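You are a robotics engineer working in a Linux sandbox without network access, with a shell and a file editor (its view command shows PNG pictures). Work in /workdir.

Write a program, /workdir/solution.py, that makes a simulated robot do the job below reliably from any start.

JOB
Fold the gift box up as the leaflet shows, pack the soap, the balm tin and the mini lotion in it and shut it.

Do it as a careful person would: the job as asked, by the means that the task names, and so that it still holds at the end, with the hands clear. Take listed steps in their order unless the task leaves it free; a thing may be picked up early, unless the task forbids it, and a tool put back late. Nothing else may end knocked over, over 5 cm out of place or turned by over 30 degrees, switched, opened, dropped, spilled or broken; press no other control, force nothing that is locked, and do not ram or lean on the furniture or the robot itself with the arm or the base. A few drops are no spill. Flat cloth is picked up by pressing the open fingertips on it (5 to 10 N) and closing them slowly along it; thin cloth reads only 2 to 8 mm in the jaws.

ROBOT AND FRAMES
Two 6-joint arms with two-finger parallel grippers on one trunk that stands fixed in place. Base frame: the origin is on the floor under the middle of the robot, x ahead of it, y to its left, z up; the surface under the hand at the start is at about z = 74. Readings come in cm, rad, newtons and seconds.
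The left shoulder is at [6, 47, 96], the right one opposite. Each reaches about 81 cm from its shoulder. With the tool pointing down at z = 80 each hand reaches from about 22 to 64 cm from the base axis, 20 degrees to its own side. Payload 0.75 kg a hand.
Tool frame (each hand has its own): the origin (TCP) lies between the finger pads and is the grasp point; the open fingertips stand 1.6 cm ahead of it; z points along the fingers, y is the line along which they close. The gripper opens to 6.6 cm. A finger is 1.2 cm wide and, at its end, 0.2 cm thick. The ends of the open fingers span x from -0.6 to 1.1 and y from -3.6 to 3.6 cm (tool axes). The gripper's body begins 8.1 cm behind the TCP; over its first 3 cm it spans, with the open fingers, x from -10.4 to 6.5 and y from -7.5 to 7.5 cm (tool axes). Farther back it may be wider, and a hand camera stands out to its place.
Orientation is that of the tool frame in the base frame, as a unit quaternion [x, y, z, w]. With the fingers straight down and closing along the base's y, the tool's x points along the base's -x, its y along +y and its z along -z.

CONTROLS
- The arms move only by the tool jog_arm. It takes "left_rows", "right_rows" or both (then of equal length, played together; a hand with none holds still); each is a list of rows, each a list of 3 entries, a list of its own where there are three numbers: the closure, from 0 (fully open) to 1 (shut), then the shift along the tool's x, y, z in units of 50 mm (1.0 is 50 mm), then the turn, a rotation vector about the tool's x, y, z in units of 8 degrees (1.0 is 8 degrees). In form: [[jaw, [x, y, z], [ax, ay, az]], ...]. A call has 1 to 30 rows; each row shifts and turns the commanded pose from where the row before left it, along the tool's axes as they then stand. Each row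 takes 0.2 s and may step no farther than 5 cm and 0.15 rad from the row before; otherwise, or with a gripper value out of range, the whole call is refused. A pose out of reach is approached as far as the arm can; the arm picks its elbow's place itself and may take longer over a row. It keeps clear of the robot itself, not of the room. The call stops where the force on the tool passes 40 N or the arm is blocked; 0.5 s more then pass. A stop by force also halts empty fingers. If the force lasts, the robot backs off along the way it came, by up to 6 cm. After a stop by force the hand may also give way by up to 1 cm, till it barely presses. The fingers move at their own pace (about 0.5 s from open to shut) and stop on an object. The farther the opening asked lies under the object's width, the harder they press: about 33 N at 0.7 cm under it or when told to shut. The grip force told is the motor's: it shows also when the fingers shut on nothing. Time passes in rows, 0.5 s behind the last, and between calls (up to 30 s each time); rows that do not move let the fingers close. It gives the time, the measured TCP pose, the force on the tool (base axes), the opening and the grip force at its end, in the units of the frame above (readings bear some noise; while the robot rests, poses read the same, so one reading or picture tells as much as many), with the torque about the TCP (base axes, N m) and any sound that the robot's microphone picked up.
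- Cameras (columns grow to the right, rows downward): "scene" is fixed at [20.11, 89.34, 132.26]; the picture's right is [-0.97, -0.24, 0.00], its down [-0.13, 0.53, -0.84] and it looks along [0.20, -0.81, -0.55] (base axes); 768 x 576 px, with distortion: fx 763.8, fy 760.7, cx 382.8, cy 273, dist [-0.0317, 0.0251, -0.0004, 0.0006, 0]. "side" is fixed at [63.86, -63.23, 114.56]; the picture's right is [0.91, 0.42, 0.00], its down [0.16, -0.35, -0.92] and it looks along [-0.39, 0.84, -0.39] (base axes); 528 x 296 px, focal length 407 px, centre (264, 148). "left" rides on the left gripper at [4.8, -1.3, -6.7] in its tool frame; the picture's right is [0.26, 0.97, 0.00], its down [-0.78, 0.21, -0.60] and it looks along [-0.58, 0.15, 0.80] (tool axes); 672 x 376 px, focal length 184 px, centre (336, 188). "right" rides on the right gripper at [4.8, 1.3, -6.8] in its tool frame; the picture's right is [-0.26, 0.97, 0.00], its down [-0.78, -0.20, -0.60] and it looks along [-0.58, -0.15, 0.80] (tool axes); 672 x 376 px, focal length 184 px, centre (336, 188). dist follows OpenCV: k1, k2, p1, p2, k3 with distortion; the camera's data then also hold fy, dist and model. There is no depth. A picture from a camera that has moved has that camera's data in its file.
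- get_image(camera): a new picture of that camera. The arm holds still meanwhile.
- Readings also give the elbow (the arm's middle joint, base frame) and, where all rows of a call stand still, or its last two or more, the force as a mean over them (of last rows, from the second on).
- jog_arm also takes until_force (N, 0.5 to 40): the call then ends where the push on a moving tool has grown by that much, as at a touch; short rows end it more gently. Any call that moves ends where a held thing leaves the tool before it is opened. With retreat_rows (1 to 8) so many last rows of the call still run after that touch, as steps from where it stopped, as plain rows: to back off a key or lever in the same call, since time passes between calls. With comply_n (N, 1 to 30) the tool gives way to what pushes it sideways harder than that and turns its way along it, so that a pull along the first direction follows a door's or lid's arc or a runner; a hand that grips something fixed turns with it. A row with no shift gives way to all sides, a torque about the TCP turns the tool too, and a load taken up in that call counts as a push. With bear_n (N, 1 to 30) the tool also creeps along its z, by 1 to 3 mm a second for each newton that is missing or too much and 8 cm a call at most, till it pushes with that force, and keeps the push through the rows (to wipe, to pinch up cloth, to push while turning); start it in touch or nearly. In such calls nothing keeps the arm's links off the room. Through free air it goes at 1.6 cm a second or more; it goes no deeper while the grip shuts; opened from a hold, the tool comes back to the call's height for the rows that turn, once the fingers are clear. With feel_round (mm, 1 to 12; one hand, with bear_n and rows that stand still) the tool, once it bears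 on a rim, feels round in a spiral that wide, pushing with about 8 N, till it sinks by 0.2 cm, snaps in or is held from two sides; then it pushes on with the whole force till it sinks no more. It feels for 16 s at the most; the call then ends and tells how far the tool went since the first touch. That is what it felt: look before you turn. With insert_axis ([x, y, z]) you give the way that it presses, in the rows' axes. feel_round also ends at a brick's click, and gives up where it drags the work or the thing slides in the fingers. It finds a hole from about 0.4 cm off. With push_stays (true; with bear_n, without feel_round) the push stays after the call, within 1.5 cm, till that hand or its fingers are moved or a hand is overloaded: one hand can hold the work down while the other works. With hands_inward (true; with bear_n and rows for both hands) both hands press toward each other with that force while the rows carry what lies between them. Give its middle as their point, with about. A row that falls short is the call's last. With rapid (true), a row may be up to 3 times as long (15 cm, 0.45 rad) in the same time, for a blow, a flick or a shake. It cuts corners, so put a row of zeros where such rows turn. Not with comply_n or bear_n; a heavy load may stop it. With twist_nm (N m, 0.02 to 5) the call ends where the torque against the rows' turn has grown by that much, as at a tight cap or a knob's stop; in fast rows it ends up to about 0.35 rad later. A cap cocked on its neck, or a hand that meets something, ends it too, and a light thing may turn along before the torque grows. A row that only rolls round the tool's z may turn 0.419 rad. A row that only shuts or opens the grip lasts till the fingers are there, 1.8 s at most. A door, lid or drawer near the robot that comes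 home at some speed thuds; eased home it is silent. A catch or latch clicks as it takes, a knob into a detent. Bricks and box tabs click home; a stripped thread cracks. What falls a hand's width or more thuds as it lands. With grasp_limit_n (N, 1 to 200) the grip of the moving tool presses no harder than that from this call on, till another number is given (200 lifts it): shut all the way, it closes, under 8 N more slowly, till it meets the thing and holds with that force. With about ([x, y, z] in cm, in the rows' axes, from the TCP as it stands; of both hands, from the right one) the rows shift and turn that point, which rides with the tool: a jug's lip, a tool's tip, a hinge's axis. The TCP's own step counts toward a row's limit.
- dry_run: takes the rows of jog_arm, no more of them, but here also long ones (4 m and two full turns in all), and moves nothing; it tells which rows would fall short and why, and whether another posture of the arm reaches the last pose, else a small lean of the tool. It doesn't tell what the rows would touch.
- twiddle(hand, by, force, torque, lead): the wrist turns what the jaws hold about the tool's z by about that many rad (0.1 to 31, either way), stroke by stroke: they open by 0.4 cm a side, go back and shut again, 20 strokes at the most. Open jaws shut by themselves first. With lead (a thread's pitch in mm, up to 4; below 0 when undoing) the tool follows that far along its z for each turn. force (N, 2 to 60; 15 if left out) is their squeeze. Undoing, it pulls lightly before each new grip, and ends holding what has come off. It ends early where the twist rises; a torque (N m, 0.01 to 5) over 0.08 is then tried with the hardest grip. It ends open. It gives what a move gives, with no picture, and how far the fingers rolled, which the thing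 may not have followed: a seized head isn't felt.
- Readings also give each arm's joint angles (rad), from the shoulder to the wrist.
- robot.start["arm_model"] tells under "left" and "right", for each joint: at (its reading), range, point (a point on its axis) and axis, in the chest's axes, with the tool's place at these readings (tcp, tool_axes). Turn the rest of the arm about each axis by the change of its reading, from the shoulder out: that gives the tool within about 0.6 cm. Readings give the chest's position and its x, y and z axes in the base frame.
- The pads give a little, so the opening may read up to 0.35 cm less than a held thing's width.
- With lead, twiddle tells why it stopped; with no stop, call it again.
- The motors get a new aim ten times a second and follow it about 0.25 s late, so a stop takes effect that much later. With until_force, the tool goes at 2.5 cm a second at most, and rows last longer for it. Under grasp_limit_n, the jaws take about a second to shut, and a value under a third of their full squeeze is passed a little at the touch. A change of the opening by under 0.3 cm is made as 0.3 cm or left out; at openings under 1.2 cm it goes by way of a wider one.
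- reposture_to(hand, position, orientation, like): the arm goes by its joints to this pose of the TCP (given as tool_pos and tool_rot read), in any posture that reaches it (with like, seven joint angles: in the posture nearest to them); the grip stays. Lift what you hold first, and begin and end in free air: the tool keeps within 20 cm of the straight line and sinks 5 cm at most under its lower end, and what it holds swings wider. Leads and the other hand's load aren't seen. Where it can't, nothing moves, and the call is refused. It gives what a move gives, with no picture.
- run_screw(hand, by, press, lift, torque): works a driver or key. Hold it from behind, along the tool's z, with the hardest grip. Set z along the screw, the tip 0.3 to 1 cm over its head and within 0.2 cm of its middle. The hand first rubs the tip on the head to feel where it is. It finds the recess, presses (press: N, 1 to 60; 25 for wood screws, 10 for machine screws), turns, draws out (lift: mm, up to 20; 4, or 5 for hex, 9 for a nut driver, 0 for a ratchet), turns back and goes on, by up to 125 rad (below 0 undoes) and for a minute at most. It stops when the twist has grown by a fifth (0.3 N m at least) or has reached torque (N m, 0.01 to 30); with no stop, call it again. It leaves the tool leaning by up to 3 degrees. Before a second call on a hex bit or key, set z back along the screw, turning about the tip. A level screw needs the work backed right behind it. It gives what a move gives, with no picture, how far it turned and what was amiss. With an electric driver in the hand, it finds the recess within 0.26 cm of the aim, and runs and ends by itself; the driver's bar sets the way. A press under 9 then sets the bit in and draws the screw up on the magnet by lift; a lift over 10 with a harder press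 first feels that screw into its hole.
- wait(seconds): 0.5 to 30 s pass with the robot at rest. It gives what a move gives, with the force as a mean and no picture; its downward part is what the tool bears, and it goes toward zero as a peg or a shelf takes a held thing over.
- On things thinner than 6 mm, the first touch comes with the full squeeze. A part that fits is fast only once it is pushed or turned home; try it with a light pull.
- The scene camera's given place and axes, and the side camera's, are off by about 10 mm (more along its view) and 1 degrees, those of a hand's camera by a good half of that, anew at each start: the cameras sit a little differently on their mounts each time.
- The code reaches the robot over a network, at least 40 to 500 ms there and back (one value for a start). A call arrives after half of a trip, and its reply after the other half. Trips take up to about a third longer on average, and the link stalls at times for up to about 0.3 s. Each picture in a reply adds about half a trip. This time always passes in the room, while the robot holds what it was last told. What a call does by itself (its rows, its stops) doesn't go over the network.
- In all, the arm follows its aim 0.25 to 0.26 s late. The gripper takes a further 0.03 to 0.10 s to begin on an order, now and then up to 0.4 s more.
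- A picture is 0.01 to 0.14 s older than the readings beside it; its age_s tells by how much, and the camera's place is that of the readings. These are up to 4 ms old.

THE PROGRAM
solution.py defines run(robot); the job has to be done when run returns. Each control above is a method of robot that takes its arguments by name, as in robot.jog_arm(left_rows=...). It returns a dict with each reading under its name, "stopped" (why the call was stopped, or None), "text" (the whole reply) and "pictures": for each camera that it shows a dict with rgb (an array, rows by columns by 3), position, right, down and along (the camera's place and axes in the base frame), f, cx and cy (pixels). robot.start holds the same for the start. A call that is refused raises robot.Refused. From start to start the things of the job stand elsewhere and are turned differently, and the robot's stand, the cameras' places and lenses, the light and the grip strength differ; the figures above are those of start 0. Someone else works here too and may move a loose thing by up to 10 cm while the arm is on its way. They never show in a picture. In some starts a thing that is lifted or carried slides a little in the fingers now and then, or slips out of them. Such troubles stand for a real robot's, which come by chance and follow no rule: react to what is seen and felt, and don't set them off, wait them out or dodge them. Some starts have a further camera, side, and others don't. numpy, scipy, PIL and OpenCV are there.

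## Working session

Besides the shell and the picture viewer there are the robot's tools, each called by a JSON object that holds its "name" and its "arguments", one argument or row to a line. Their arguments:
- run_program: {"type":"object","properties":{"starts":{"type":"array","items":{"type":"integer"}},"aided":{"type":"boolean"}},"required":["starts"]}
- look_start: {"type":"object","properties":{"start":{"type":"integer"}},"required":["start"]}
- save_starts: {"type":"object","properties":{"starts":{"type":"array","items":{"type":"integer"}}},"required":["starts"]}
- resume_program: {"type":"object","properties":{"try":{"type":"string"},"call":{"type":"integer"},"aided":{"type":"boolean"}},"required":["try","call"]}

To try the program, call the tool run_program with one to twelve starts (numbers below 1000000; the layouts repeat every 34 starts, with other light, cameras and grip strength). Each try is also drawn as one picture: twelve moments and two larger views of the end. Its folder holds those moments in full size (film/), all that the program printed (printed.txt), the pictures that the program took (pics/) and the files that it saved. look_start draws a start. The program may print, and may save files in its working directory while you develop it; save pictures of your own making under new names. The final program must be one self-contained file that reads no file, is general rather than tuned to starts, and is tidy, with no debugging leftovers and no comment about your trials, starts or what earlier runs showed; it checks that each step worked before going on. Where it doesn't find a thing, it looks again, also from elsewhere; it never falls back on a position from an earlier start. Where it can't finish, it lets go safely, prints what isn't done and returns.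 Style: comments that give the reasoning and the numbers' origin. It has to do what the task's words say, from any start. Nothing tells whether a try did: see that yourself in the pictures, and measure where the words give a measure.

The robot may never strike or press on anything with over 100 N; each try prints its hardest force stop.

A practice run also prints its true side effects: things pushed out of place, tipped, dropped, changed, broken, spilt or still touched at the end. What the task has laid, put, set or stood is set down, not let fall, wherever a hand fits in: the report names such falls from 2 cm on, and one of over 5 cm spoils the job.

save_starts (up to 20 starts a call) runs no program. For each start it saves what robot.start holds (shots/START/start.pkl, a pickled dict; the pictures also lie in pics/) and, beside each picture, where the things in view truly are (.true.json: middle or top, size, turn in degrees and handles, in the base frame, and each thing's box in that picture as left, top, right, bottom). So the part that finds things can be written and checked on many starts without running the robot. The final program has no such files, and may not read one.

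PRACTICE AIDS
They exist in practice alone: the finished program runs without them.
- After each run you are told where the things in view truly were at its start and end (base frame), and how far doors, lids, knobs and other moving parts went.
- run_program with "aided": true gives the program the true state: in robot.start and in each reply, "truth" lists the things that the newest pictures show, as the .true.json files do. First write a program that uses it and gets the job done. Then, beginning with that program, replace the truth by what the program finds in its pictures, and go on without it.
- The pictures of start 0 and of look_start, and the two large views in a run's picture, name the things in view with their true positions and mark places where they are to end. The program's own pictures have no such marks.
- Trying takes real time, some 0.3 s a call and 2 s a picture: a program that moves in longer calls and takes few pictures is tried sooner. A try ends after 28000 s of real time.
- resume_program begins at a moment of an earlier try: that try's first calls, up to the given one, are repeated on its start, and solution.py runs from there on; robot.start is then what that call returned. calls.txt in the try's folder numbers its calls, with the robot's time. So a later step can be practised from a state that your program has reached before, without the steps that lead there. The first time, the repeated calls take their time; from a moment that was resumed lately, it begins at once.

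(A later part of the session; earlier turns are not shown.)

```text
truly, parts that move: gift box left side turns from 90 (shut) to 0 (open) degrees: 0 at the start, 0 to 0 on the way, 0 at the end; gift box left back ear turns from 90 (shut) to 0 (open) degrees: 0 at the start, 0 to 0 on the way, 0 at the end; gift box left front ear turns from 90 (shut) to 0 (open) degrees: -0 at the start, -0 to -0 on the way, -0 at the end; gift box back wall turns from 90 (shut) to 0 (open) degrees: -0 at the start, -0 to -0 on the way, -0 at the end; gift box front wall turns from 90 (shut) to 0 (open) degrees: -0 at the start, -0 to -0 on the way, -0 at the end; gift box wall top turns from 90 (shut) to 0 (open) degrees: -0 at the start, -0 to -0 on the way, -0 at the end; gift box inner wall turns from 90 (shut) to 0 (open) degrees: 0 at the start, 0 to 0 on the way, 0 at the end; gift box left lid wing turns from 90 (shut) to 0 (open) degrees: 0 at the start, 0 to 0 on the way, 0 at the end
Traceback (most recent call last):
  File "solution.py", line 1878, in run
    getattr(job, step)()
    ~~~~~~~~~~~~~~~~~~^^
  File "solution.py", line 922, in survey
    cam = self.picture(first)
  File "solution.py", line 1858, in _pic
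    cam = _pic0(s, name)
  File "solution.py", line 866, in picture
    arm.read(reply)
    ~~~~~~~~^^^^^^^
  File "solution.py", line 653, in read
    self.q, self.width = joints(self.hand, reply), reply[self.hand + '_gripper_width']
                         ~~~~~~^^^^^^^^^^^^^^^^^^
  File "solution.py", line 100, in joints
    return V(*reply[hand + '_joint angles'])[[0, 1, 3, 4, 5, 6]] * JOINT_SIGNS[hand]
              ~~~~~^^^^^^^^^^^^^^^^^^^^^^^^
KeyError: 'left_joint angles'

start 143: the program crashed; ended at 4 s after 3 calls; force stops 0; side effects: none; picture: runs/069_start143/film.png
truly, at the start (base frame, cm): gift box middle [40.9, 7.1, 74.1], turned 19.0 degrees; soap middle [41.9, -29.4, 75.9], turned 149.0 degrees; gift box inside top [40.9, 7.3, 74.3], turned 19.0 degrees; balm tin middle [46.3, -21.8, 75.8], turned 133.0 degrees; mini lotion middle [52.5, -15.4, 75.9], turned -132.0 degrees; parts board middle [47.1, -22.4, 74.4], turned 143.0 degrees; gift box left back ear middle [27.5, 12.3, 74.1], turned to 0.0 degrees (shut 90.0, open 0.0); gift box left side middle [30.5, 3.5, 74.1], turned to 0.0 degrees (shut 90.0, open 0.0); gift box back wall middle [37.9, 16.0, 74.1], turned to -0.0 degrees (shut 90.0, open 0.0); gift box left lid wing middle [25.5, 21.3, 74.1], turned to 0.0 degrees (shut 90.0, open 0.0); gift box left front ear middle [33.6, -5.5, 74.1], turned to -0.0 degrees (shut 90.0, open 0.0); gift box inner wall middle [45.8, -6.8, 74.1], turned to 0.0 degrees (shut 90.0, open 0.0); gift box lid middle [35.0, 24.3, 74.1], turned to -0.0 degrees (shut 90.0, open 0.0); gift box front wall middle [44.0, -1.7, 74.1], turned to -0.0 degrees (shut 90.0, open 0.0); gift box wall top middle [44.9, -4.3, 74.1], turned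 to -0.0 degrees (shut 90.0, open 0.0); gift box right back ear middle [48.3, 19.5, 74.1], turned to 0.0 degrees (shut 90.0, open 0.0)
truly, at the end (base frame, cm): gift box middle [40.9, 7.1, 74.1], turned 19.0 degrees; soap middle [41.9, -29.4, 75.9], turned 149.0 degrees; gift box inside top [40.9, 7.3, 74.3], turned 19.0 degrees; balm tin middle [46.3, -21.8, 75.8], turned 133.0 degrees; mini lotion middle [52.5, -15.4, 75.9], turned -132.0 degrees; gift box lid flap middle [32.3, 32.2, 74.1], turned to 0.0 degrees (shut 90.0, open 0.0); parts board middle [47.1, -22.4, 74.4], turned 143.0 degrees; gift box lid middle [35.0, 24.3, 74.1], turned to -0.0 degrees (shut 90.0, open 0.0); gift box left front ear middle [33.6, -5.5, 74.1], turned to -0.0 degrees (shut 90.0, open 0.0); gift box right lid wing middle [44.3, 27.8, 74.1], turned to 0.0 degrees (shut 90.0, open 0.0); gift box left lid wing middle [25.5, 21.3, 74.1], turned to 0.0 degrees (shut 90.0, open 0.0); gift box inner wall middle [45.8, -6.8, 74.1], turned to 0.0 degrees (shut 90.0, open 0.0); gift box wall top middle [44.9, -4.3, 74.1], turned to -0.0 degrees (shut 90.0, open 0.0); gift box front wall middle [44.0, -1.7, 74.1], turned to -0.0 degrees (shut 90.0, open 0.0); gift box back wall middle [37.9, 16.0, 74.1], turned to -0.0 degrees (shut 90.0, open 0.0); gift box left side middle [30.5, 3.5, 74.1], turned to 0.0 degrees (shut 90.0, open 0.0)
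truly, parts that move: gift box left back ear turns from 90 (shut) to 0 (open) degrees: 0 at the start, 0 to 0 on the way, 0 at the end; gift box left side turns from 90 (shut) to 0 (open) degrees: 0 at the start, 0 to 0 on the way, 0 at the end; gift box back wall turns from 90 (shut) to 0 (open) degrees: -0 at the start, -0 to -0 on the way, -0 at the end; gift box left lid wing turns from 90 (shut) to 0 (open) degrees: 0 at the start, 0 to 0 on the way, 0 at the end; gift box left front ear turns from 90 (shut) to 0 (open) degrees: -0 at the start, -0 to -0 on the way, -0 at the end; gift box inner wall turns from 90 (shut) to 0 (open) degrees: 0 at the start, 0 to 0 on the way, 0 at the end; gift box lid turns from 90 (shut) to 0 (open) degrees: -0 at the start, -0 to -0 on the way, -0 at the end; gift box front wall turns from 90 (shut) to 0 (open) degrees: -0 at the start, -0 to -0 on the way, -0 at the end
Traceback (most recent call last):
  File "solution.py", line 1878, in run
    getattr(job, step)()
    ~~~~~~~~~~~~~~~~~~^^
  File "solution.py", line 922, in survey
    cam = self.picture(first)
  File "solution.py", line 1858, in _pic
    cam = _pic0(s, name)
  File "solution.py", line 866, in picture
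    arm.read(reply)
    ~~~~~~~~^^^^^^^
  File "solution.py", line 653, in read
    self.q, self.width = joints(self.hand, reply), reply[self.hand + '_gripper_width']
                         ~~~~~~^^^^^^^^^^^^^^^^^^
  File "solution.py", line 100, in joints
    return V(*reply[hand + '_joint angles'])[[0, 1, 3, 4, 5, 6]] * JOINT_SIGNS[hand]
              ~~~~~^^^^^^^^^^^^^^^^^^^^^^^^
KeyError: 'left_joint angles'

start 144: the program crashed; ended at 4 s after 3 calls; force stops 0; side effects: none; picture: runs/069_start144/film.png
truly, at the start (base frame, cm): gift box middle [49.1, 22.2, 74.1], turned 26.0 degrees; soap middle [41.8, -11.8, 75.9], turned 90.0 degrees; gift box inside top [49.0, 22.4, 74.3], turned 26.0 degrees; balm tin middle [50.6, -11.8, 75.8], turned 74.0 degrees; mini lotion middle [59.2, -13.8, 75.9], turned 169.0 degrees; parts board middle [50.5, -12.8, 74.4], turned 84.0 degrees; gift box left side middle [39.1, 17.5, 74.1], turned to 0.0 degrees (shut 90.0, open 0.0); gift box left front ear middle [43.2, 8.9, 74.1], turned to -0.0 degrees (shut 90.0, open 0.0); gift box left back ear middle [35.1, 25.8, 74.1], turned to 0.0 degrees (shut 90.0, open 0.0); gift box front wall middle [53.1, 13.8, 74.1], turned to -0.0 degrees (shut 90.0, open 0.0); gift box left lid wing middle [32.1, 34.5, 74.1], turned to 0.0 degrees (shut 90.0, open 0.0); gift box back wall middle [45.0, 30.7, 74.1], turned to -0.0 degrees (shut 90.0, open 0.0); gift box wall top middle [54.3, 11.4, 74.1], turned to -0.0 degrees (shut 90.0, open 0.0); gift box inner wall middle [55.4, 8.9, 74.1], turned to 0.0 degrees (shut 90.0, open 0.0); gift box lid middle [41.2, 38.6, 74.1], turned to 0.0 degrees (shut 90.0, open 0.0); gift box right side middle [59.0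, 27.0, 74.1], turned to 0.0 degrees (shut 90.0, open 0.0)
truly, at the end (base frame, cm): gift box middle [49.1, 22.2, 74.1], turned 26.0 degrees; soap middle [41.8, -11.8, 75.9], turned 90.0 degrees; gift box inside top [49.0, 22.4, 74.3], turned 26.0 degrees; balm tin middle [50.6, -11.8, 75.8], turned 74.0 degrees; mini lotion middle [59.2, -13.8, 75.9], turned 169.0 degrees; gift box left lid wing middle [32.1, 34.5, 74.1], turned to 0.0 degrees (shut 90.0, open 0.0); gift box lid flap middle [37.6, 46.1, 74.1], turned to 0.0 degrees (shut 90.0, open 0.0); gift box lid middle [41.2, 38.6, 74.1], turned to 0.0 degrees (shut 90.0, open 0.0); gift box left back ear middle [35.1, 25.8, 74.1], turned to 0.0 degrees (shut 90.0, open 0.0); gift box back wall middle [45.0, 30.7, 74.1], turned to -0.0 degrees (shut 90.0, open 0.0); gift box right lid wing middle [50.1, 43.2, 74.1], turned to 0.0 degrees (shut 90.0, open 0.0); parts board middle [50.5, -12.8, 74.4], turned 84.0 degrees; gift box right back ear middle [55.0, 35.4, 74.1], turned to 0.0 degrees (shut 90.0, open 0.0); gift box left side middle [39.1, 17.5, 74.1], turned to 0.0 degrees (shut 90.0, open 0.0); gift box right side middle [59.0, 27.0, 74.1], turned to 0.0 degrees (shut 90.0, open 0.0); gift box left front ear middle [43.2, 8.9, 74.1], turned to -0.0 degrees (shut 90.0, open 0.0)
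truly, parts that move: gift box left side turns from 90 (shut) to 0 (open) degrees: 0 at the start, 0 to 0 on the way, 0 at the end; gift box left front ear turns from 90 (shut) to 0 (open) degrees: -0 at the start, -0 to -0 on the way, -0 at the end; gift box left back ear turns from 90 (shut) to 0 (open) degrees: 0 at the start, 0 to 0 on the way, 0 at the end; gift box front wall turns from 90 (shut) to 0 (open) degrees: -0 at the start, -0 to -0 on the way, -0 at the end; gift box left lid wing turns from 90 (shut) to 0 (open) degrees: 0 at the start, 0 to 0 on the way, 0 at the end; gift box back wall turns from 90 (shut) to 0 (open) degrees: -0 at the start, -0 to -0 on the way, -0 at the end; gift box wall top turns from 90 (shut) to 0 (open) degrees: -0 at the start, -0 to -0 on the way, -0 at the end; gift box inner wall turns from 90 (shut) to 0 (open) degrees: 0 at the start, 0 to 0 on the way, 0 at the end
Traceback (most recent call last):
  File "solution.py", line 1878, in run
    getattr(job, step)()
    ~~~~~~~~~~~~~~~~~~^^
  File "solution.py", line 922, in survey
    cam = self.picture(first)
  File "solution.py", line 1858, in _pic
    cam = _pic0(s, name)
  File "solution.py", line 866, in picture
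    arm.read(reply)
    ~~~~~~~~^^^^^^^
  File "solution.py", line 653, in read
    self.q, self.width = joints(self.hand, reply), reply[self.hand + '_gripper_width']
                         ~~~~~~^^^^^^^^^^^^^^^^^^
  File "solution.py", line 100, in joints
    return V(*reply[hand + '_joint angles'])[[0, 1, 3, 4, 5, 6]] * JOINT_SIGNS[hand]
              ~~~~~^^^^^^^^^^^^^^^^^^^^^^^^
KeyError: 'left_joint angles'

start 145: the program crashed; ended at 4 s after 3 calls; force stops 0; side effects: none; picture: runs/069_start145/film.png
truly, at the start (base frame, cm): gift box middle [44.8, 22.3, 74.1], turned 23.0 degrees; soap middle [56.6, -17.8, 75.9], turned -138.0 degrees; gift box inside top [44.7, 22.5, 74.3], turned 23.0 degrees; balm tin middle [50.6, -11.3, 75.8], turned -154.0 degrees; mini lotion middle [46.3, -3.5, 75.9], turned -59.0 degrees; gift box left side middle [34.6, 18.1, 74.1], turned to 0.0 degrees (shut 90.0, open 0.0); gift box left back ear middle [31.0, 26.6, 74.1], turned to 0.0 degrees (shut 90.0, open 0.0); gift box left front ear middle [38.2, 9.3, 74.1], turned to -0.0 degrees (shut 90.0, open 0.0); gift box back wall middle [41.2, 30.9, 74.1], turned to -0.0 degrees (shut 90.0, open 0.0); gift box front wall middle [48.4, 13.7, 74.1], turned to -0.0 degrees (shut 90.0, open 0.0); gift box wall top middle [49.4, 11.2, 74.1], turned to -0.0 degrees (shut 90.0, open 0.0); gift box inner wall middle [50.5, 8.7, 74.1], turned to 0.0 degrees (shut 90.0, open 0.0); gift box left lid wing middle [28.5, 35.5, 74.1], turned to 0.0 degrees (shut 90.0, open 0.0); gift box lid middle [37.8, 39.0, 74.1], turned to -0.0 degrees (shut 90.0, open 0.0); gift box right side middle [55.0, 26.6, 74.1], turned to 0.0 degrees (shut 90.0, open 0.0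); parts board middle [51.4, -10.7, 74.4], turned -144.0 degrees
truly, at the end (base frame, cm): gift box middle [44.8, 22.3, 74.1], turned 23.0 degrees; soap middle [56.6, -17.8, 75.9], turned -138.0 degrees; gift box inside top [44.7, 22.5, 74.3], turned 23.0 degrees; balm tin middle [50.6, -11.3, 75.8], turned -154.0 degrees; mini lotion middle [46.3, -3.5, 75.9], turned -59.0 degrees; gift box lid middle [37.8, 39.0, 74.1], turned to -0.0 degrees (shut 90.0, open 0.0); gift box left lid wing middle [28.5, 35.5, 74.1], turned to 0.0 degrees (shut 90.0, open 0.0); gift box lid flap middle [34.6, 46.8, 74.1], turned to 0.0 degrees (shut 90.0, open 0.0); gift box back wall middle [41.2, 30.9, 74.1], turned to -0.0 degrees (shut 90.0, open 0.0); gift box left back ear middle [31.0, 26.6, 74.1], turned to 0.0 degrees (shut 90.0, open 0.0); gift box right lid wing middle [47.0, 43.2, 74.1], turned to 0.0 degrees (shut 90.0, open 0.0); gift box right back ear middle [51.4, 35.1, 74.1], turned to 0.0 degrees (shut 90.0, open 0.0); parts board middle [51.4, -10.7, 74.4], turned -144.0 degrees; gift box left side middle [34.6, 18.1, 74.1], turned to 0.0 degrees (shut 90.0, open 0.0); gift box right side middle [55.0, 26.6, 74.1], turned to 0.0 degrees (shut 90.0, open 0.0); gift box front wall middle [48.4, 13.7, 74.1], turned to -0.0 degrees (shut 90.0, open 0.0)
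truly, parts that move: gift box left side turns from 90 (shut) to 0 (open) degrees: 0 at the start, 0 to 0 on the way, 0 at the end; gift box left back ear turns from 90 (shut) to 0 (open) degrees: 0 at the start, 0 to 0 on the way, 0 at the end; gift box left front ear turns from 90 (shut) to 0 (open) degrees: -0 at the start, -0 to -0 on the way, -0 at the end; gift box back wall turns from 90 (shut) to 0 (open) degrees: -0 at the start, -0 to -0 on the way, -0 at the end; gift box front wall turns from 90 (shut) to 0 (open) degrees: -0 at the start, -0 to -0 on the way, -0 at the end; gift box wall top turns from 90 (shut) to 0 (open) degrees: -0 at the start, -0 to -0 on the way, -0 at the end; gift box inner wall turns from 90 (shut) to 0 (open) degrees: 0 at the start, 0 to 0 on the way, 0 at the end; gift box left lid wing turns from 90 (shut) to 0 (open) degrees: 0 at the start, 0 to 0 on the way, 0 at the end
Traceback (most recent call last):
  File "solution.py", line 1878, in run
    getattr(job, step)()
    ~~~~~~~~~~~~~~~~~~^^
  File "solution.py", line 922, in survey
    cam = self.picture(first)
  File "solution.py", line 1858, in _pic
    cam = _pic0(s, name)
  File "solution.py", line 866, in picture
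    arm.read(reply)
    ~~~~~~~~^^^^^^^
  File "solution.py", line 653, in read
    self.q, self.width = joints(self.hand, reply), reply[self.hand + '_gripper_width']
                         ~~~~~~^^^^^^^^^^^^^^^^^^
  File "solution.py", line 100, in joints
    return V(*reply[hand + '_joint angles'])[[0, 1, 3, 4, 5, 6]] * JOINT_SIGNS[hand]
              ~~~~~^^^^^^^^^^^^^^^^^^^^^^^^
KeyError: 'left_joint angles'

start 146: the program crashed; ended at 4 s after 3 calls; force stops 0; side effects: none; picture: runs/069_start146/film.png
truly, at the start (base frame, cm): gift box middle [36.1, 21.7, 74.1], turned -6.0 degrees; soap middle [36.7, -15.7, 75.9], turned 135.0 degrees; gift box inside top [36.1, 21.8, 74.3], turned -6.0 degrees; balm tin middle [43.0, -9.5, 75.8], turned 119.0 degrees; mini lotion middle [50.5, -4.8, 75.9], turned -146.0 degrees; parts board middle [43.6, -10.2, 74.4], turned 129.0 degrees; gift box back wall middle [36.9, 30.9, 74.1], turned to -0.0 degrees (shut 90.0, open 0.0); gift box left side middle [25.0, 22.7, 74.1], turned to 0.0 degrees (shut 90.0, open 0.0); gift box front wall middle [35.2, 12.4, 74.1], turned to -0.0 degrees (shut 90.0, open 0.0); gift box inner wall middle [34.6, 7.0, 74.1], turned to 0.0 degrees (shut 90.0, open 0.0); gift box right side middle [47.1, 20.6, 74.1], turned to 0.0 degrees (shut 90.0, open 0.0); gift box wall top middle [34.9, 9.6, 74.1], turned to -0.0 degrees (shut 90.0, open 0.0); gift box left back ear middle [25.9, 31.9, 74.1], turned to 0.0 degrees (shut 90.0, open 0.0); gift box left front ear middle [24.1, 13.3, 74.1], turned to -0.0 degrees (shut 90.0, open 0.0); gift box right back ear middle [47.9, 29.8, 74.1], turned to 0.0 degrees (shut 90.0, open 0.0); gift box right front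 ear middle [46.1, 11.1, 74.1], turned to -0.0 degrees (shut 90.0, open 0.0)
truly, at the end (base frame, cm): gift box middle [36.1, 21.7, 74.1], turned -6.0 degrees; soap middle [36.7, -15.7, 75.9], turned 135.0 degrees; gift box inside top [36.1, 21.8, 74.3], turned -6.0 degrees; balm tin middle [43.0, -9.5, 75.8], turned 119.0 degrees; mini lotion middle [50.5, -4.8, 75.9], turned -146.0 degrees; gift box left lid wing middle [27.9, 40.9, 74.1], turned to 0.0 degrees (shut 90.0, open 0.0); gift box lid middle [37.8, 39.7, 74.1], turned to -0.0 degrees (shut 90.0, open 0.0); gift box left back ear middle [25.9, 31.9, 74.1], turned to 0.0 degrees (shut 90.0, open 0.0); gift box back wall middle [36.9, 30.9, 74.1], turned to -0.0 degrees (shut 90.0, open 0.0); gift box lid flap middle [38.6, 48.0, 74.1], turned to 0.0 degrees (shut 90.0, open 0.0); gift box right lid wing middle [47.8, 39.0, 74.1], turned to 0.0 degrees (shut 90.0, open 0.0); parts board middle [43.6, -10.2, 74.4], turned 129.0 degrees; gift box left side middle [25.0, 22.7, 74.1], turned to 0.0 degrees (shut 90.0, open 0.0); gift box right back ear middle [47.9, 29.8, 74.1], turned to 0.0 degrees (shut 90.0, open 0.0); gift box right side middle [47.1, 20.6, 74.1], turned to 0.0 degrees (shut 90.0, open 0.0); gift box front wall middle [35.2, 12.4, 74.1], turned to -0.0 degrees (shut 90.0, open 0.0)
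truly, parts that move: gift box back wall turns from 90 (shut) to 0 (open) degrees: -0 at the start, -0 to -0 on the way, -0 at the end; gift box left side turns from 90 (shut) to 0 (open) degrees: 0 at the start, 0 to 0 on the way, 0 at the end; gift box front wall turns from 90 (shut) to 0 (open) degrees: -0 at the start, -0 to -0 on the way, -0 at the end; gift box inner wall turns from 90 (shut) to 0 (open) degrees: 0 at the start, 0 to 0 on the way, 0 at the end; gift box right side turns from 90 (shut) to 0 (open) degrees: 0 at the start, 0 to 0 on the way, 0 at the end; gift box wall top turns from 90 (shut) to 0 (open) degrees: -0 at the start, -0 to -0 on the way, -0 at the end; gift box left back ear turns from 90 (shut) to 0 (open) degrees: 0 at the start, 0 to 0 on the way, 0 at the end; gift box left front ear turns from 90 (shut) to 0 (open) degrees: -0 at the start, -0 to -0 on the way, -0 at the end
Traceback (most recent call last):
  File "solution.py", line 1878, in run
    getattr(job, step)()
    ~~~~~~~~~~~~~~~~~~^^
  File "solution.py", line 922, in survey
    cam = self.picture(first)
  File "solution.py", line 1858, in _pic
    cam = _pic0(s, name)
  File "solution.py", line 866, in picture
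    arm.read(reply)
    ~~~~~~~~^^^^^^^
  File "solution.py", line 653, in read
    self.q, self.width = joints(self.hand, reply), reply[self.hand + '_gripper_width']
                         ~~~~~~^^^^^^^^^^^^^^^^^^
  File "solution.py", line 100, in joints
    return V(*reply[hand + '_joint angles'])[[0, 1, 3, 4, 5, 6]] * JOINT_SIGNS[hand]
              ~~~~~^^^^^^^^^^^^^^^^^^^^^^^^
KeyError: 'left_joint angles'

start 147: the program crashed; ended at 4 s after 3 calls; force stops 0; side effects: none; picture: runs/069_start147/film.png
truly, at the start (base frame, cm): gift box middle [38.3, 6.4, 74.1], turned -17.0 degrees; soap middle [53.2, -14.2, 75.9], turned -57.0 degrees; gift box inside top [38.4, 6.5, 74.3], turned -17.0 degrees; balm tin middle [45.8, -19.0, 75.8], turned -73.0 degrees; mini lotion middle [37.5, -22.1, 75.9], turned 22.0 degrees; gift box left side middle [27.7, 9.6, 74.1], turned to -0.0 degrees (shut 90.0, open 0.0); gift box back wall middle [41.0, 15.3, 74.1], turned to -0.0 degrees (shut 90.0, open 0.0); gift box front wall middle [35.6, -2.6, 74.1], turned to -0.0 degrees (shut 90.0, open 0.0); gift box left back ear middle [30.4, 18.4, 74.1], turned to 0.0 degrees (shut 90.0, open 0.0); gift box left front ear middle [25.0, 0.5, 74.1], turned to -0.0 degrees (shut 90.0, open 0.0); gift box wall top middle [34.9, -5.2, 74.1], turned to -0.0 degrees (shut 90.0, open 0.0); gift box right side middle [48.9, 3.2, 74.1], turned to 0.0 degrees (shut 90.0, open 0.0); gift box inner wall middle [34.1, -7.8, 74.1], turned to 0.0 degrees (shut 90.0, open 0.0); gift box right back ear middle [51.6, 12.1, 74.1], turned to 0.0 degrees (shut 90.0, open 0.0); gift box lid middle [43.6, 23.7, 74.1], turned to 0.0 degrees (shut 90.0, open 0.0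); gift box right front ear middle [46.2, -5.9, 74.1], turned to -0.0 degrees (shut 90.0, open 0.0)
truly, at the end (base frame, cm): gift box middle [38.3, 6.4, 74.1], turned -17.0 degrees; soap middle [53.2, -14.2, 75.9], turned -57.0 degrees; gift box inside top [38.4, 6.5, 74.3], turned -17.0 degrees; balm tin middle [45.8, -19.0, 75.8], turned -73.0 degrees; mini lotion middle [37.5, -22.1, 75.9], turned 22.0 degrees; gift box left lid wing middle [34.1, 26.9, 74.1], turned to 0.0 degrees (shut 90.0, open 0.0); parts board middle [45.3, -18.1, 74.4], turned -63.0 degrees; gift box inner wall middle [34.1, -7.8, 74.1], turned to 0.0 degrees (shut 90.0, open 0.0); gift box lid flap middle [46.0, 31.7, 74.1], turned to 0.0 degrees (shut 90.0, open 0.0); gift box wall top middle [34.9, -5.2, 74.1], turned to -0.0 degrees (shut 90.0, open 0.0); gift box front wall middle [35.6, -2.6, 74.1], turned to -0.0 degrees (shut 90.0, open 0.0); gift box lid middle [43.6, 23.7, 74.1], turned to 0.0 degrees (shut 90.0, open 0.0); gift box left back ear middle [30.4, 18.4, 74.1], turned to 0.0 degrees (shut 90.0, open 0.0); gift box right front ear middle [46.2, -5.9, 74.1], turned to -0.0 degrees (shut 90.0, open 0.0); gift box left front ear middle [25.0, 0.5, 74.1], turned to -0.0 degrees (shut 90.0, open 0.0); gift box back wall middle [41.0, 15.3, 74.1], turned to -0.0 degrees (shut 90.0, open 0.0)
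truly, parts that move: gift box left side turns from 90 (shut) to 0 (open) degrees: -0 at the start, -0 to -0 on the way, -0 at the end; gift box back wall turns from 90 (shut) to 0 (open) degrees: -0 at the start, -0 to -0 on the way, -0 at the end; gift box front wall turns from 90 (shut) to 0 (open) degrees: -0 at the start, -0 to -0 on the way, -0 at the end; gift box left back ear turns from 90 (shut) to 0 (open) degrees: 0 at the start, 0 to 0 on the way, 0 at the end; gift box left front ear turns from 90 (shut) to 0 (open) degrees: -0 at the start, -0 to -0 on the way, -0 at the end; gift box wall top turns from 90 (shut) to 0 (open) degrees: -0 at the start, -0 to -0 on the way, -0 at the end; gift box right side turns from 90 (shut) to 0 (open) degrees: 0 at the start, 0 to 0 on the way, 0 at the end; gift box inner wall turns from 90 (shut) to 0 (open) degrees: 0 at the start, 0 to 0 on the way, 0 at the end
Traceback (most recent call last):
  File "solution.py", line 1878, in run
    getattr(job, step)()
    ~~~~~~~~~~~~~~~~~~^^
  File "solution.py", line 922, in survey
    cam = self.picture(first)
  File "solution.py", line 1858, in _pic
    cam = _pic0(s, name)
  File "solution.py", line 866, in picture
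    arm.read(reply)
    ~~~~~~~~^^^^^^^
  File "solution.py", line 653, in read
    self.q, self.width = joints(self.hand, reply), reply[self.hand + '_gripper_width']
                         ~~~~~~^^^^^^^^^^^^^^^^^^
  File "solution.py", line 100, in joints
    return V(*reply[hand + '_joint angles'])[[0, 1, 3, 4, 5, 6]] * JOINT_SIGNS[hand]
              ~~~~~^^^^^^^^^^^^^^^^^^^^^^^^
KeyError: 'left_joint angles'

start 149: the program crashed; ended at 4 s after 3 calls; force stops 0; side effects: none; picture: runs/069_start149/film.png
truly, at the start (base frame, cm): gift box middle [36.6, 3.8, 74.1], turned 28.0 degrees; soap middle [35.6, -29.6, 75.9], turned 105.0 degrees; gift box inside top [36.5, 4.0, 74.3], turned 28.0 degrees; balm tin middle [44.1, -27.2, 75.8], turned 89.0 degrees; mini lotion middle [52.9, -26.8, 75.9], turned -176.0 degrees; parts board middle [44.3, -28.2, 74.4], turned 99.0 degrees; gift box left side middle [26.8, -1.5, 74.1], turned to 0.0 degrees (shut 90.0, open 0.0); gift box left back ear middle [22.5, 6.7, 74.1], turned to 0.0 degrees (shut 90.0, open 0.0); gift box back wall middle [32.2, 12.0, 74.1], turned to -0.0 degrees (shut 90.0, open 0.0); gift box left front ear middle [31.4, -9.8, 74.1], turned to -0.0 degrees (shut 90.0, open 0.0); gift box left lid wing middle [19.0, 15.3, 74.1], turned to 0.0 degrees (shut 90.0, open 0.0); gift box front wall middle [41.0, -4.4, 74.1], turned to -0.0 degrees (shut 90.0, open 0.0); gift box lid middle [28.0, 19.8, 74.1], turned to -0.0 degrees (shut 90.0, open 0.0); gift box wall top middle [42.3, -6.8, 74.1], turned to -0.0 degrees (shut 90.0, open 0.0); gift box right side middle [46.3, 9.1, 74.1], turned to -0.0 degrees (shut 90.0, open 0.0); gift box right back ear middle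 [41.9, 17.2, 74.1], turned to 0.0 degrees (shut 90.0, open 0.0)
truly, at the end (base frame, cm): gift box middle [36.6, 3.8, 74.1], turned 28.0 degrees; soap middle [35.6, -29.6, 75.9], turned 105.0 degrees; gift box inside top [36.5, 4.0, 74.3], turned 28.0 degrees; balm tin middle [44.1, -27.2, 75.8], turned 89.0 degrees; mini lotion middle [52.9, -26.8, 75.9], turned -176.0 degrees; gift box left front ear middle [31.4, -9.8, 74.1], turned to -0.0 degrees (shut 90.0, open 0.0); parts board middle [44.3, -28.2, 74.4], turned 99.0 degrees; gift box lid flap middle [24.0, 27.1, 74.1], turned to 0.0 degrees (shut 90.0, open 0.0); gift box right lid wing middle [36.6, 24.8, 74.1], turned to 0.0 degrees (shut 90.0, open 0.0); gift box inner wall middle [43.6, -9.2, 74.1], turned to -0.0 degrees (shut 90.0, open 0.0); gift box wall top middle [42.3, -6.8, 74.1], turned to -0.0 degrees (shut 90.0, open 0.0); gift box front wall middle [41.0, -4.4, 74.1], turned to -0.0 degrees (shut 90.0, open 0.0); gift box lid middle [28.0, 19.8, 74.1], turned to -0.0 degrees (shut 90.0, open 0.0); gift box left side middle [26.8, -1.5, 74.1], turned to 0.0 degrees (shut 90.0, open 0.0); gift box right back ear middle [41.9, 17.2, 74.1], turned to 0.0 degrees (shut 90.0, open 0.0); gift box back wall middle [32.2, 12.0, 74.1], turned to -0.0 degrees (shut 90.0, open 0.0)
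truly, parts that move: gift box left side turns from 90 (shut) to 0 (open) degrees: 0 at the start, 0 to 0 on the way, 0 at the end; gift box left back ear turns from 90 (shut) to 0 (open) degrees: 0 at the start, 0 to 0 on the way, 0 at the end; gift box back wall turns from 90 (shut) to 0 (open) degrees: -0 at the start, -0 to -0 on the way, -0 at the end; gift box left front ear turns from 90 (shut) to 0 (open) degrees: -0 at the start, -0 to -0 on the way, -0 at the end; gift box left lid wing turns from 90 (shut) to 0 (open) degrees: 0 at the start, 0 to 0 on the way, 0 at the end; gift box front wall turns from 90 (shut) to 0 (open) degrees: -0 at the start, -0 to -0 on the way, -0 at the end; gift box lid turns from 90 (shut) to 0 (open) degrees: -0 at the start, -0 to -0 on the way, -0 at the end; gift box wall top turns from 90 (shut) to 0 (open) degrees: -0 at the start, -0 to -0 on the way, -0 at the end
Traceback (most recent call last):
  File "solution.py", line 1878, in run
    getattr(job, step)()
    ~~~~~~~~~~~~~~~~~~^^
  File "solution.py", line 922, in survey
    cam = self.picture(first)
  File "solution.py", line 1858, in _pic
    cam = _pic0(s, name)
  File "solution.py", line 866, in picture
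    arm.read(reply)
    ~~~~~~~~^^^^^^^
  File "solution.py", line 653, in read
    self.q, self.width = joints(self.hand, reply), reply[self.hand + '_gripper_width']
                         ~~~~~~^^^^^^^^^^^^^^^^^^
  File "solution.py", line 100, in joints
    return V(*reply[hand + '_joint angles'])[[0, 1, 3, 4, 5, 6]] * JOINT_SIGNS[hand]
              ~~~~~^^^^^^^^^^^^^^^^^^^^^^^^
KeyError: 'left_joint angles'

start 150: the program crashed; ended at 5 s after 3 calls; force stops 0; side effects: none; picture: runs/069_start150/film.png
truly, at the start (base frame, cm): gift box middle [34.3, 4.9, 74.1], turned -7.0 degrees; soap middle [46.5, -30.7, 75.9], turned -118.0 degrees; gift box inside top [34.3, 5.0, 74.3], turned -7.0 degrees; balm tin middle [38.7, -26.5, 75.8], turned -134.0 degrees; mini lotion middle [32.0, -20.7, 75.9], turned -39.0 degrees; gift box front wall middle [33.2, -4.4, 74.1], turned to -0.0 degrees (shut 90.0, open 0.0); gift box left front ear middle [22.2, -3.3, 74.1], turned to -0.0 degrees (shut 90.0, open 0.0); gift box wall top middle [32.9, -7.1, 74.1], turned to -0.0 degrees (shut 90.0, open 0.0); gift box left side middle [23.3, 6.1, 74.1], turned to 0.0 degrees (shut 90.0, open 0.0); gift box inner wall middle [32.6, -9.8, 74.1], turned to 0.0 degrees (shut 90.0, open 0.0); gift box back wall middle [35.3, 14.1, 74.1], turned to -0.0 degrees (shut 90.0, open 0.0); gift box left back ear middle [24.4, 15.3, 74.1], turned to 0.0 degrees (shut 90.0, open 0.0); gift box right front ear middle [44.2, -5.8, 74.1], turned to -0.0 degrees (shut 90.0, open 0.0); gift box right side middle [45.3, 3.6, 74.1], turned to 0.0 degrees (shut 90.0, open 0.0); parts board middle [39.3, -25.7, 74.4], turned -124.0 degrees; gift box right back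 ear middle [46.3, 12.8, 74.1], turned to 0.0 degrees (shut 90.0, open 0.0)
truly, at the end (base frame, cm): gift box middle [34.3, 4.9, 74.1], turned -7.0 degrees; soap middle [46.5, -30.7, 75.9], turned -118.0 degrees; gift box inside top [34.3, 5.0, 74.3], turned -7.0 degrees; balm tin middle [38.7, -26.5, 75.8], turned -134.0 degrees; mini lotion middle [32.0, -20.7, 75.9], turned -39.0 degrees; parts board middle [39.3, -25.7, 74.4], turned -124.0 degrees; gift box lid flap middle [37.3, 31.2, 74.1], turned to 0.0 degrees (shut 90.0, open 0.0); gift box inner wall middle [32.6, -9.8, 74.1], turned to 0.0 degrees (shut 90.0, open 0.0); gift box wall top middle [32.9, -7.1, 74.1], turned to -0.0 degrees (shut 90.0, open 0.0); gift box left lid wing middle [26.4, 24.3, 74.1], turned to 0.0 degrees (shut 90.0, open 0.0); gift box front wall middle [33.2, -4.4, 74.1], turned to -0.0 degrees (shut 90.0, open 0.0); gift box lid middle [36.3, 22.9, 74.1], turned to 0.0 degrees (shut 90.0, open 0.0); gift box right front ear middle [44.2, -5.8, 74.1], turned to -0.0 degrees (shut 90.0, open 0.0); gift box left front ear middle [22.2, -3.3, 74.1], turned to -0.0 degrees (shut 90.0, open 0.0); gift box right lid wing middle [46.3, 22.0, 74.1], turned to 0.0 degrees (shut 90.0, open 0.0); gift box left back ear middle [24.4, 15.3, 74.1], turned to 0.0 degrees (shut 90.0, open 0.0)
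truly, parts that move: gift box front wall turns from 90 (shut) to 0 (open) degrees: -0 at the start, -0 to -0 on the way, -0 at the end; gift box left front ear turns from 90 (shut) to 0 (open) degrees: -0 at the start, -0 to -0 on the way, -0 at the end; gift box wall top turns from 90 (shut) to 0 (open) degrees: -0 at the start, -0 to -0 on the way, -0 at the end; gift box left side turns from 90 (shut) to 0 (open) degrees: 0 at the start, 0 to 0 on the way, 0 at the end; gift box inner wall turns from 90 (shut) to 0 (open) degrees: 0 at the start, 0 to 0 on the way, 0 at the end; gift box back wall turns from 90 (shut) to 0 (open) degrees: -0 at the start, -0 to -0 on the way, -0 at the end; gift box left back ear turns from 90 (shut) to 0 (open) degrees: 0 at the start, 0 to 0 on the way, 0 at the end; gift box right front ear turns from 90 (shut) to 0 (open) degrees: -0 at the start, -0 to -0 on the way, -0 at the end
Traceback (most recent call last):
  File "solution.py", line 1878, in run
    getattr(job, step)()
    ~~~~~~~~~~~~~~~~~~^^
  File "solution.py", line 922, in survey
    cam = self.picture(first)
  File "solution.py", line 1858, in _pic
    cam = _pic0(s, name)
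  File "solution.py", line 866, in picture
    arm.read(reply)
    ~~~~~~~~^^^^^^^
  File "solution.py", line 653, in read
    self.q, self.width = joints(self.hand, reply), reply[self.hand + '_gripper_width']
                         ~~~~~~^^^^^^^^^^^^^^^^^^
  File "solution.py", line 100, in joints
    return V(*reply[hand + '_joint angles'])[[0, 1, 3, 4, 5, 6]] * JOINT_SIGNS[hand]
              ~~~~~^^^^^^^^^^^^^^^^^^^^^^^^
KeyError: 'left_joint angles'
```

```bash
cd /workdir; dev/sum 069
```

```text
## runs/069_start136
## runs/069_start138
## runs/069_start141
## runs/069_start143
## runs/069_start144
## runs/069_start145
## runs/069_start146
## runs/069_start147
## runs/069_start149
## runs/069_start150
```

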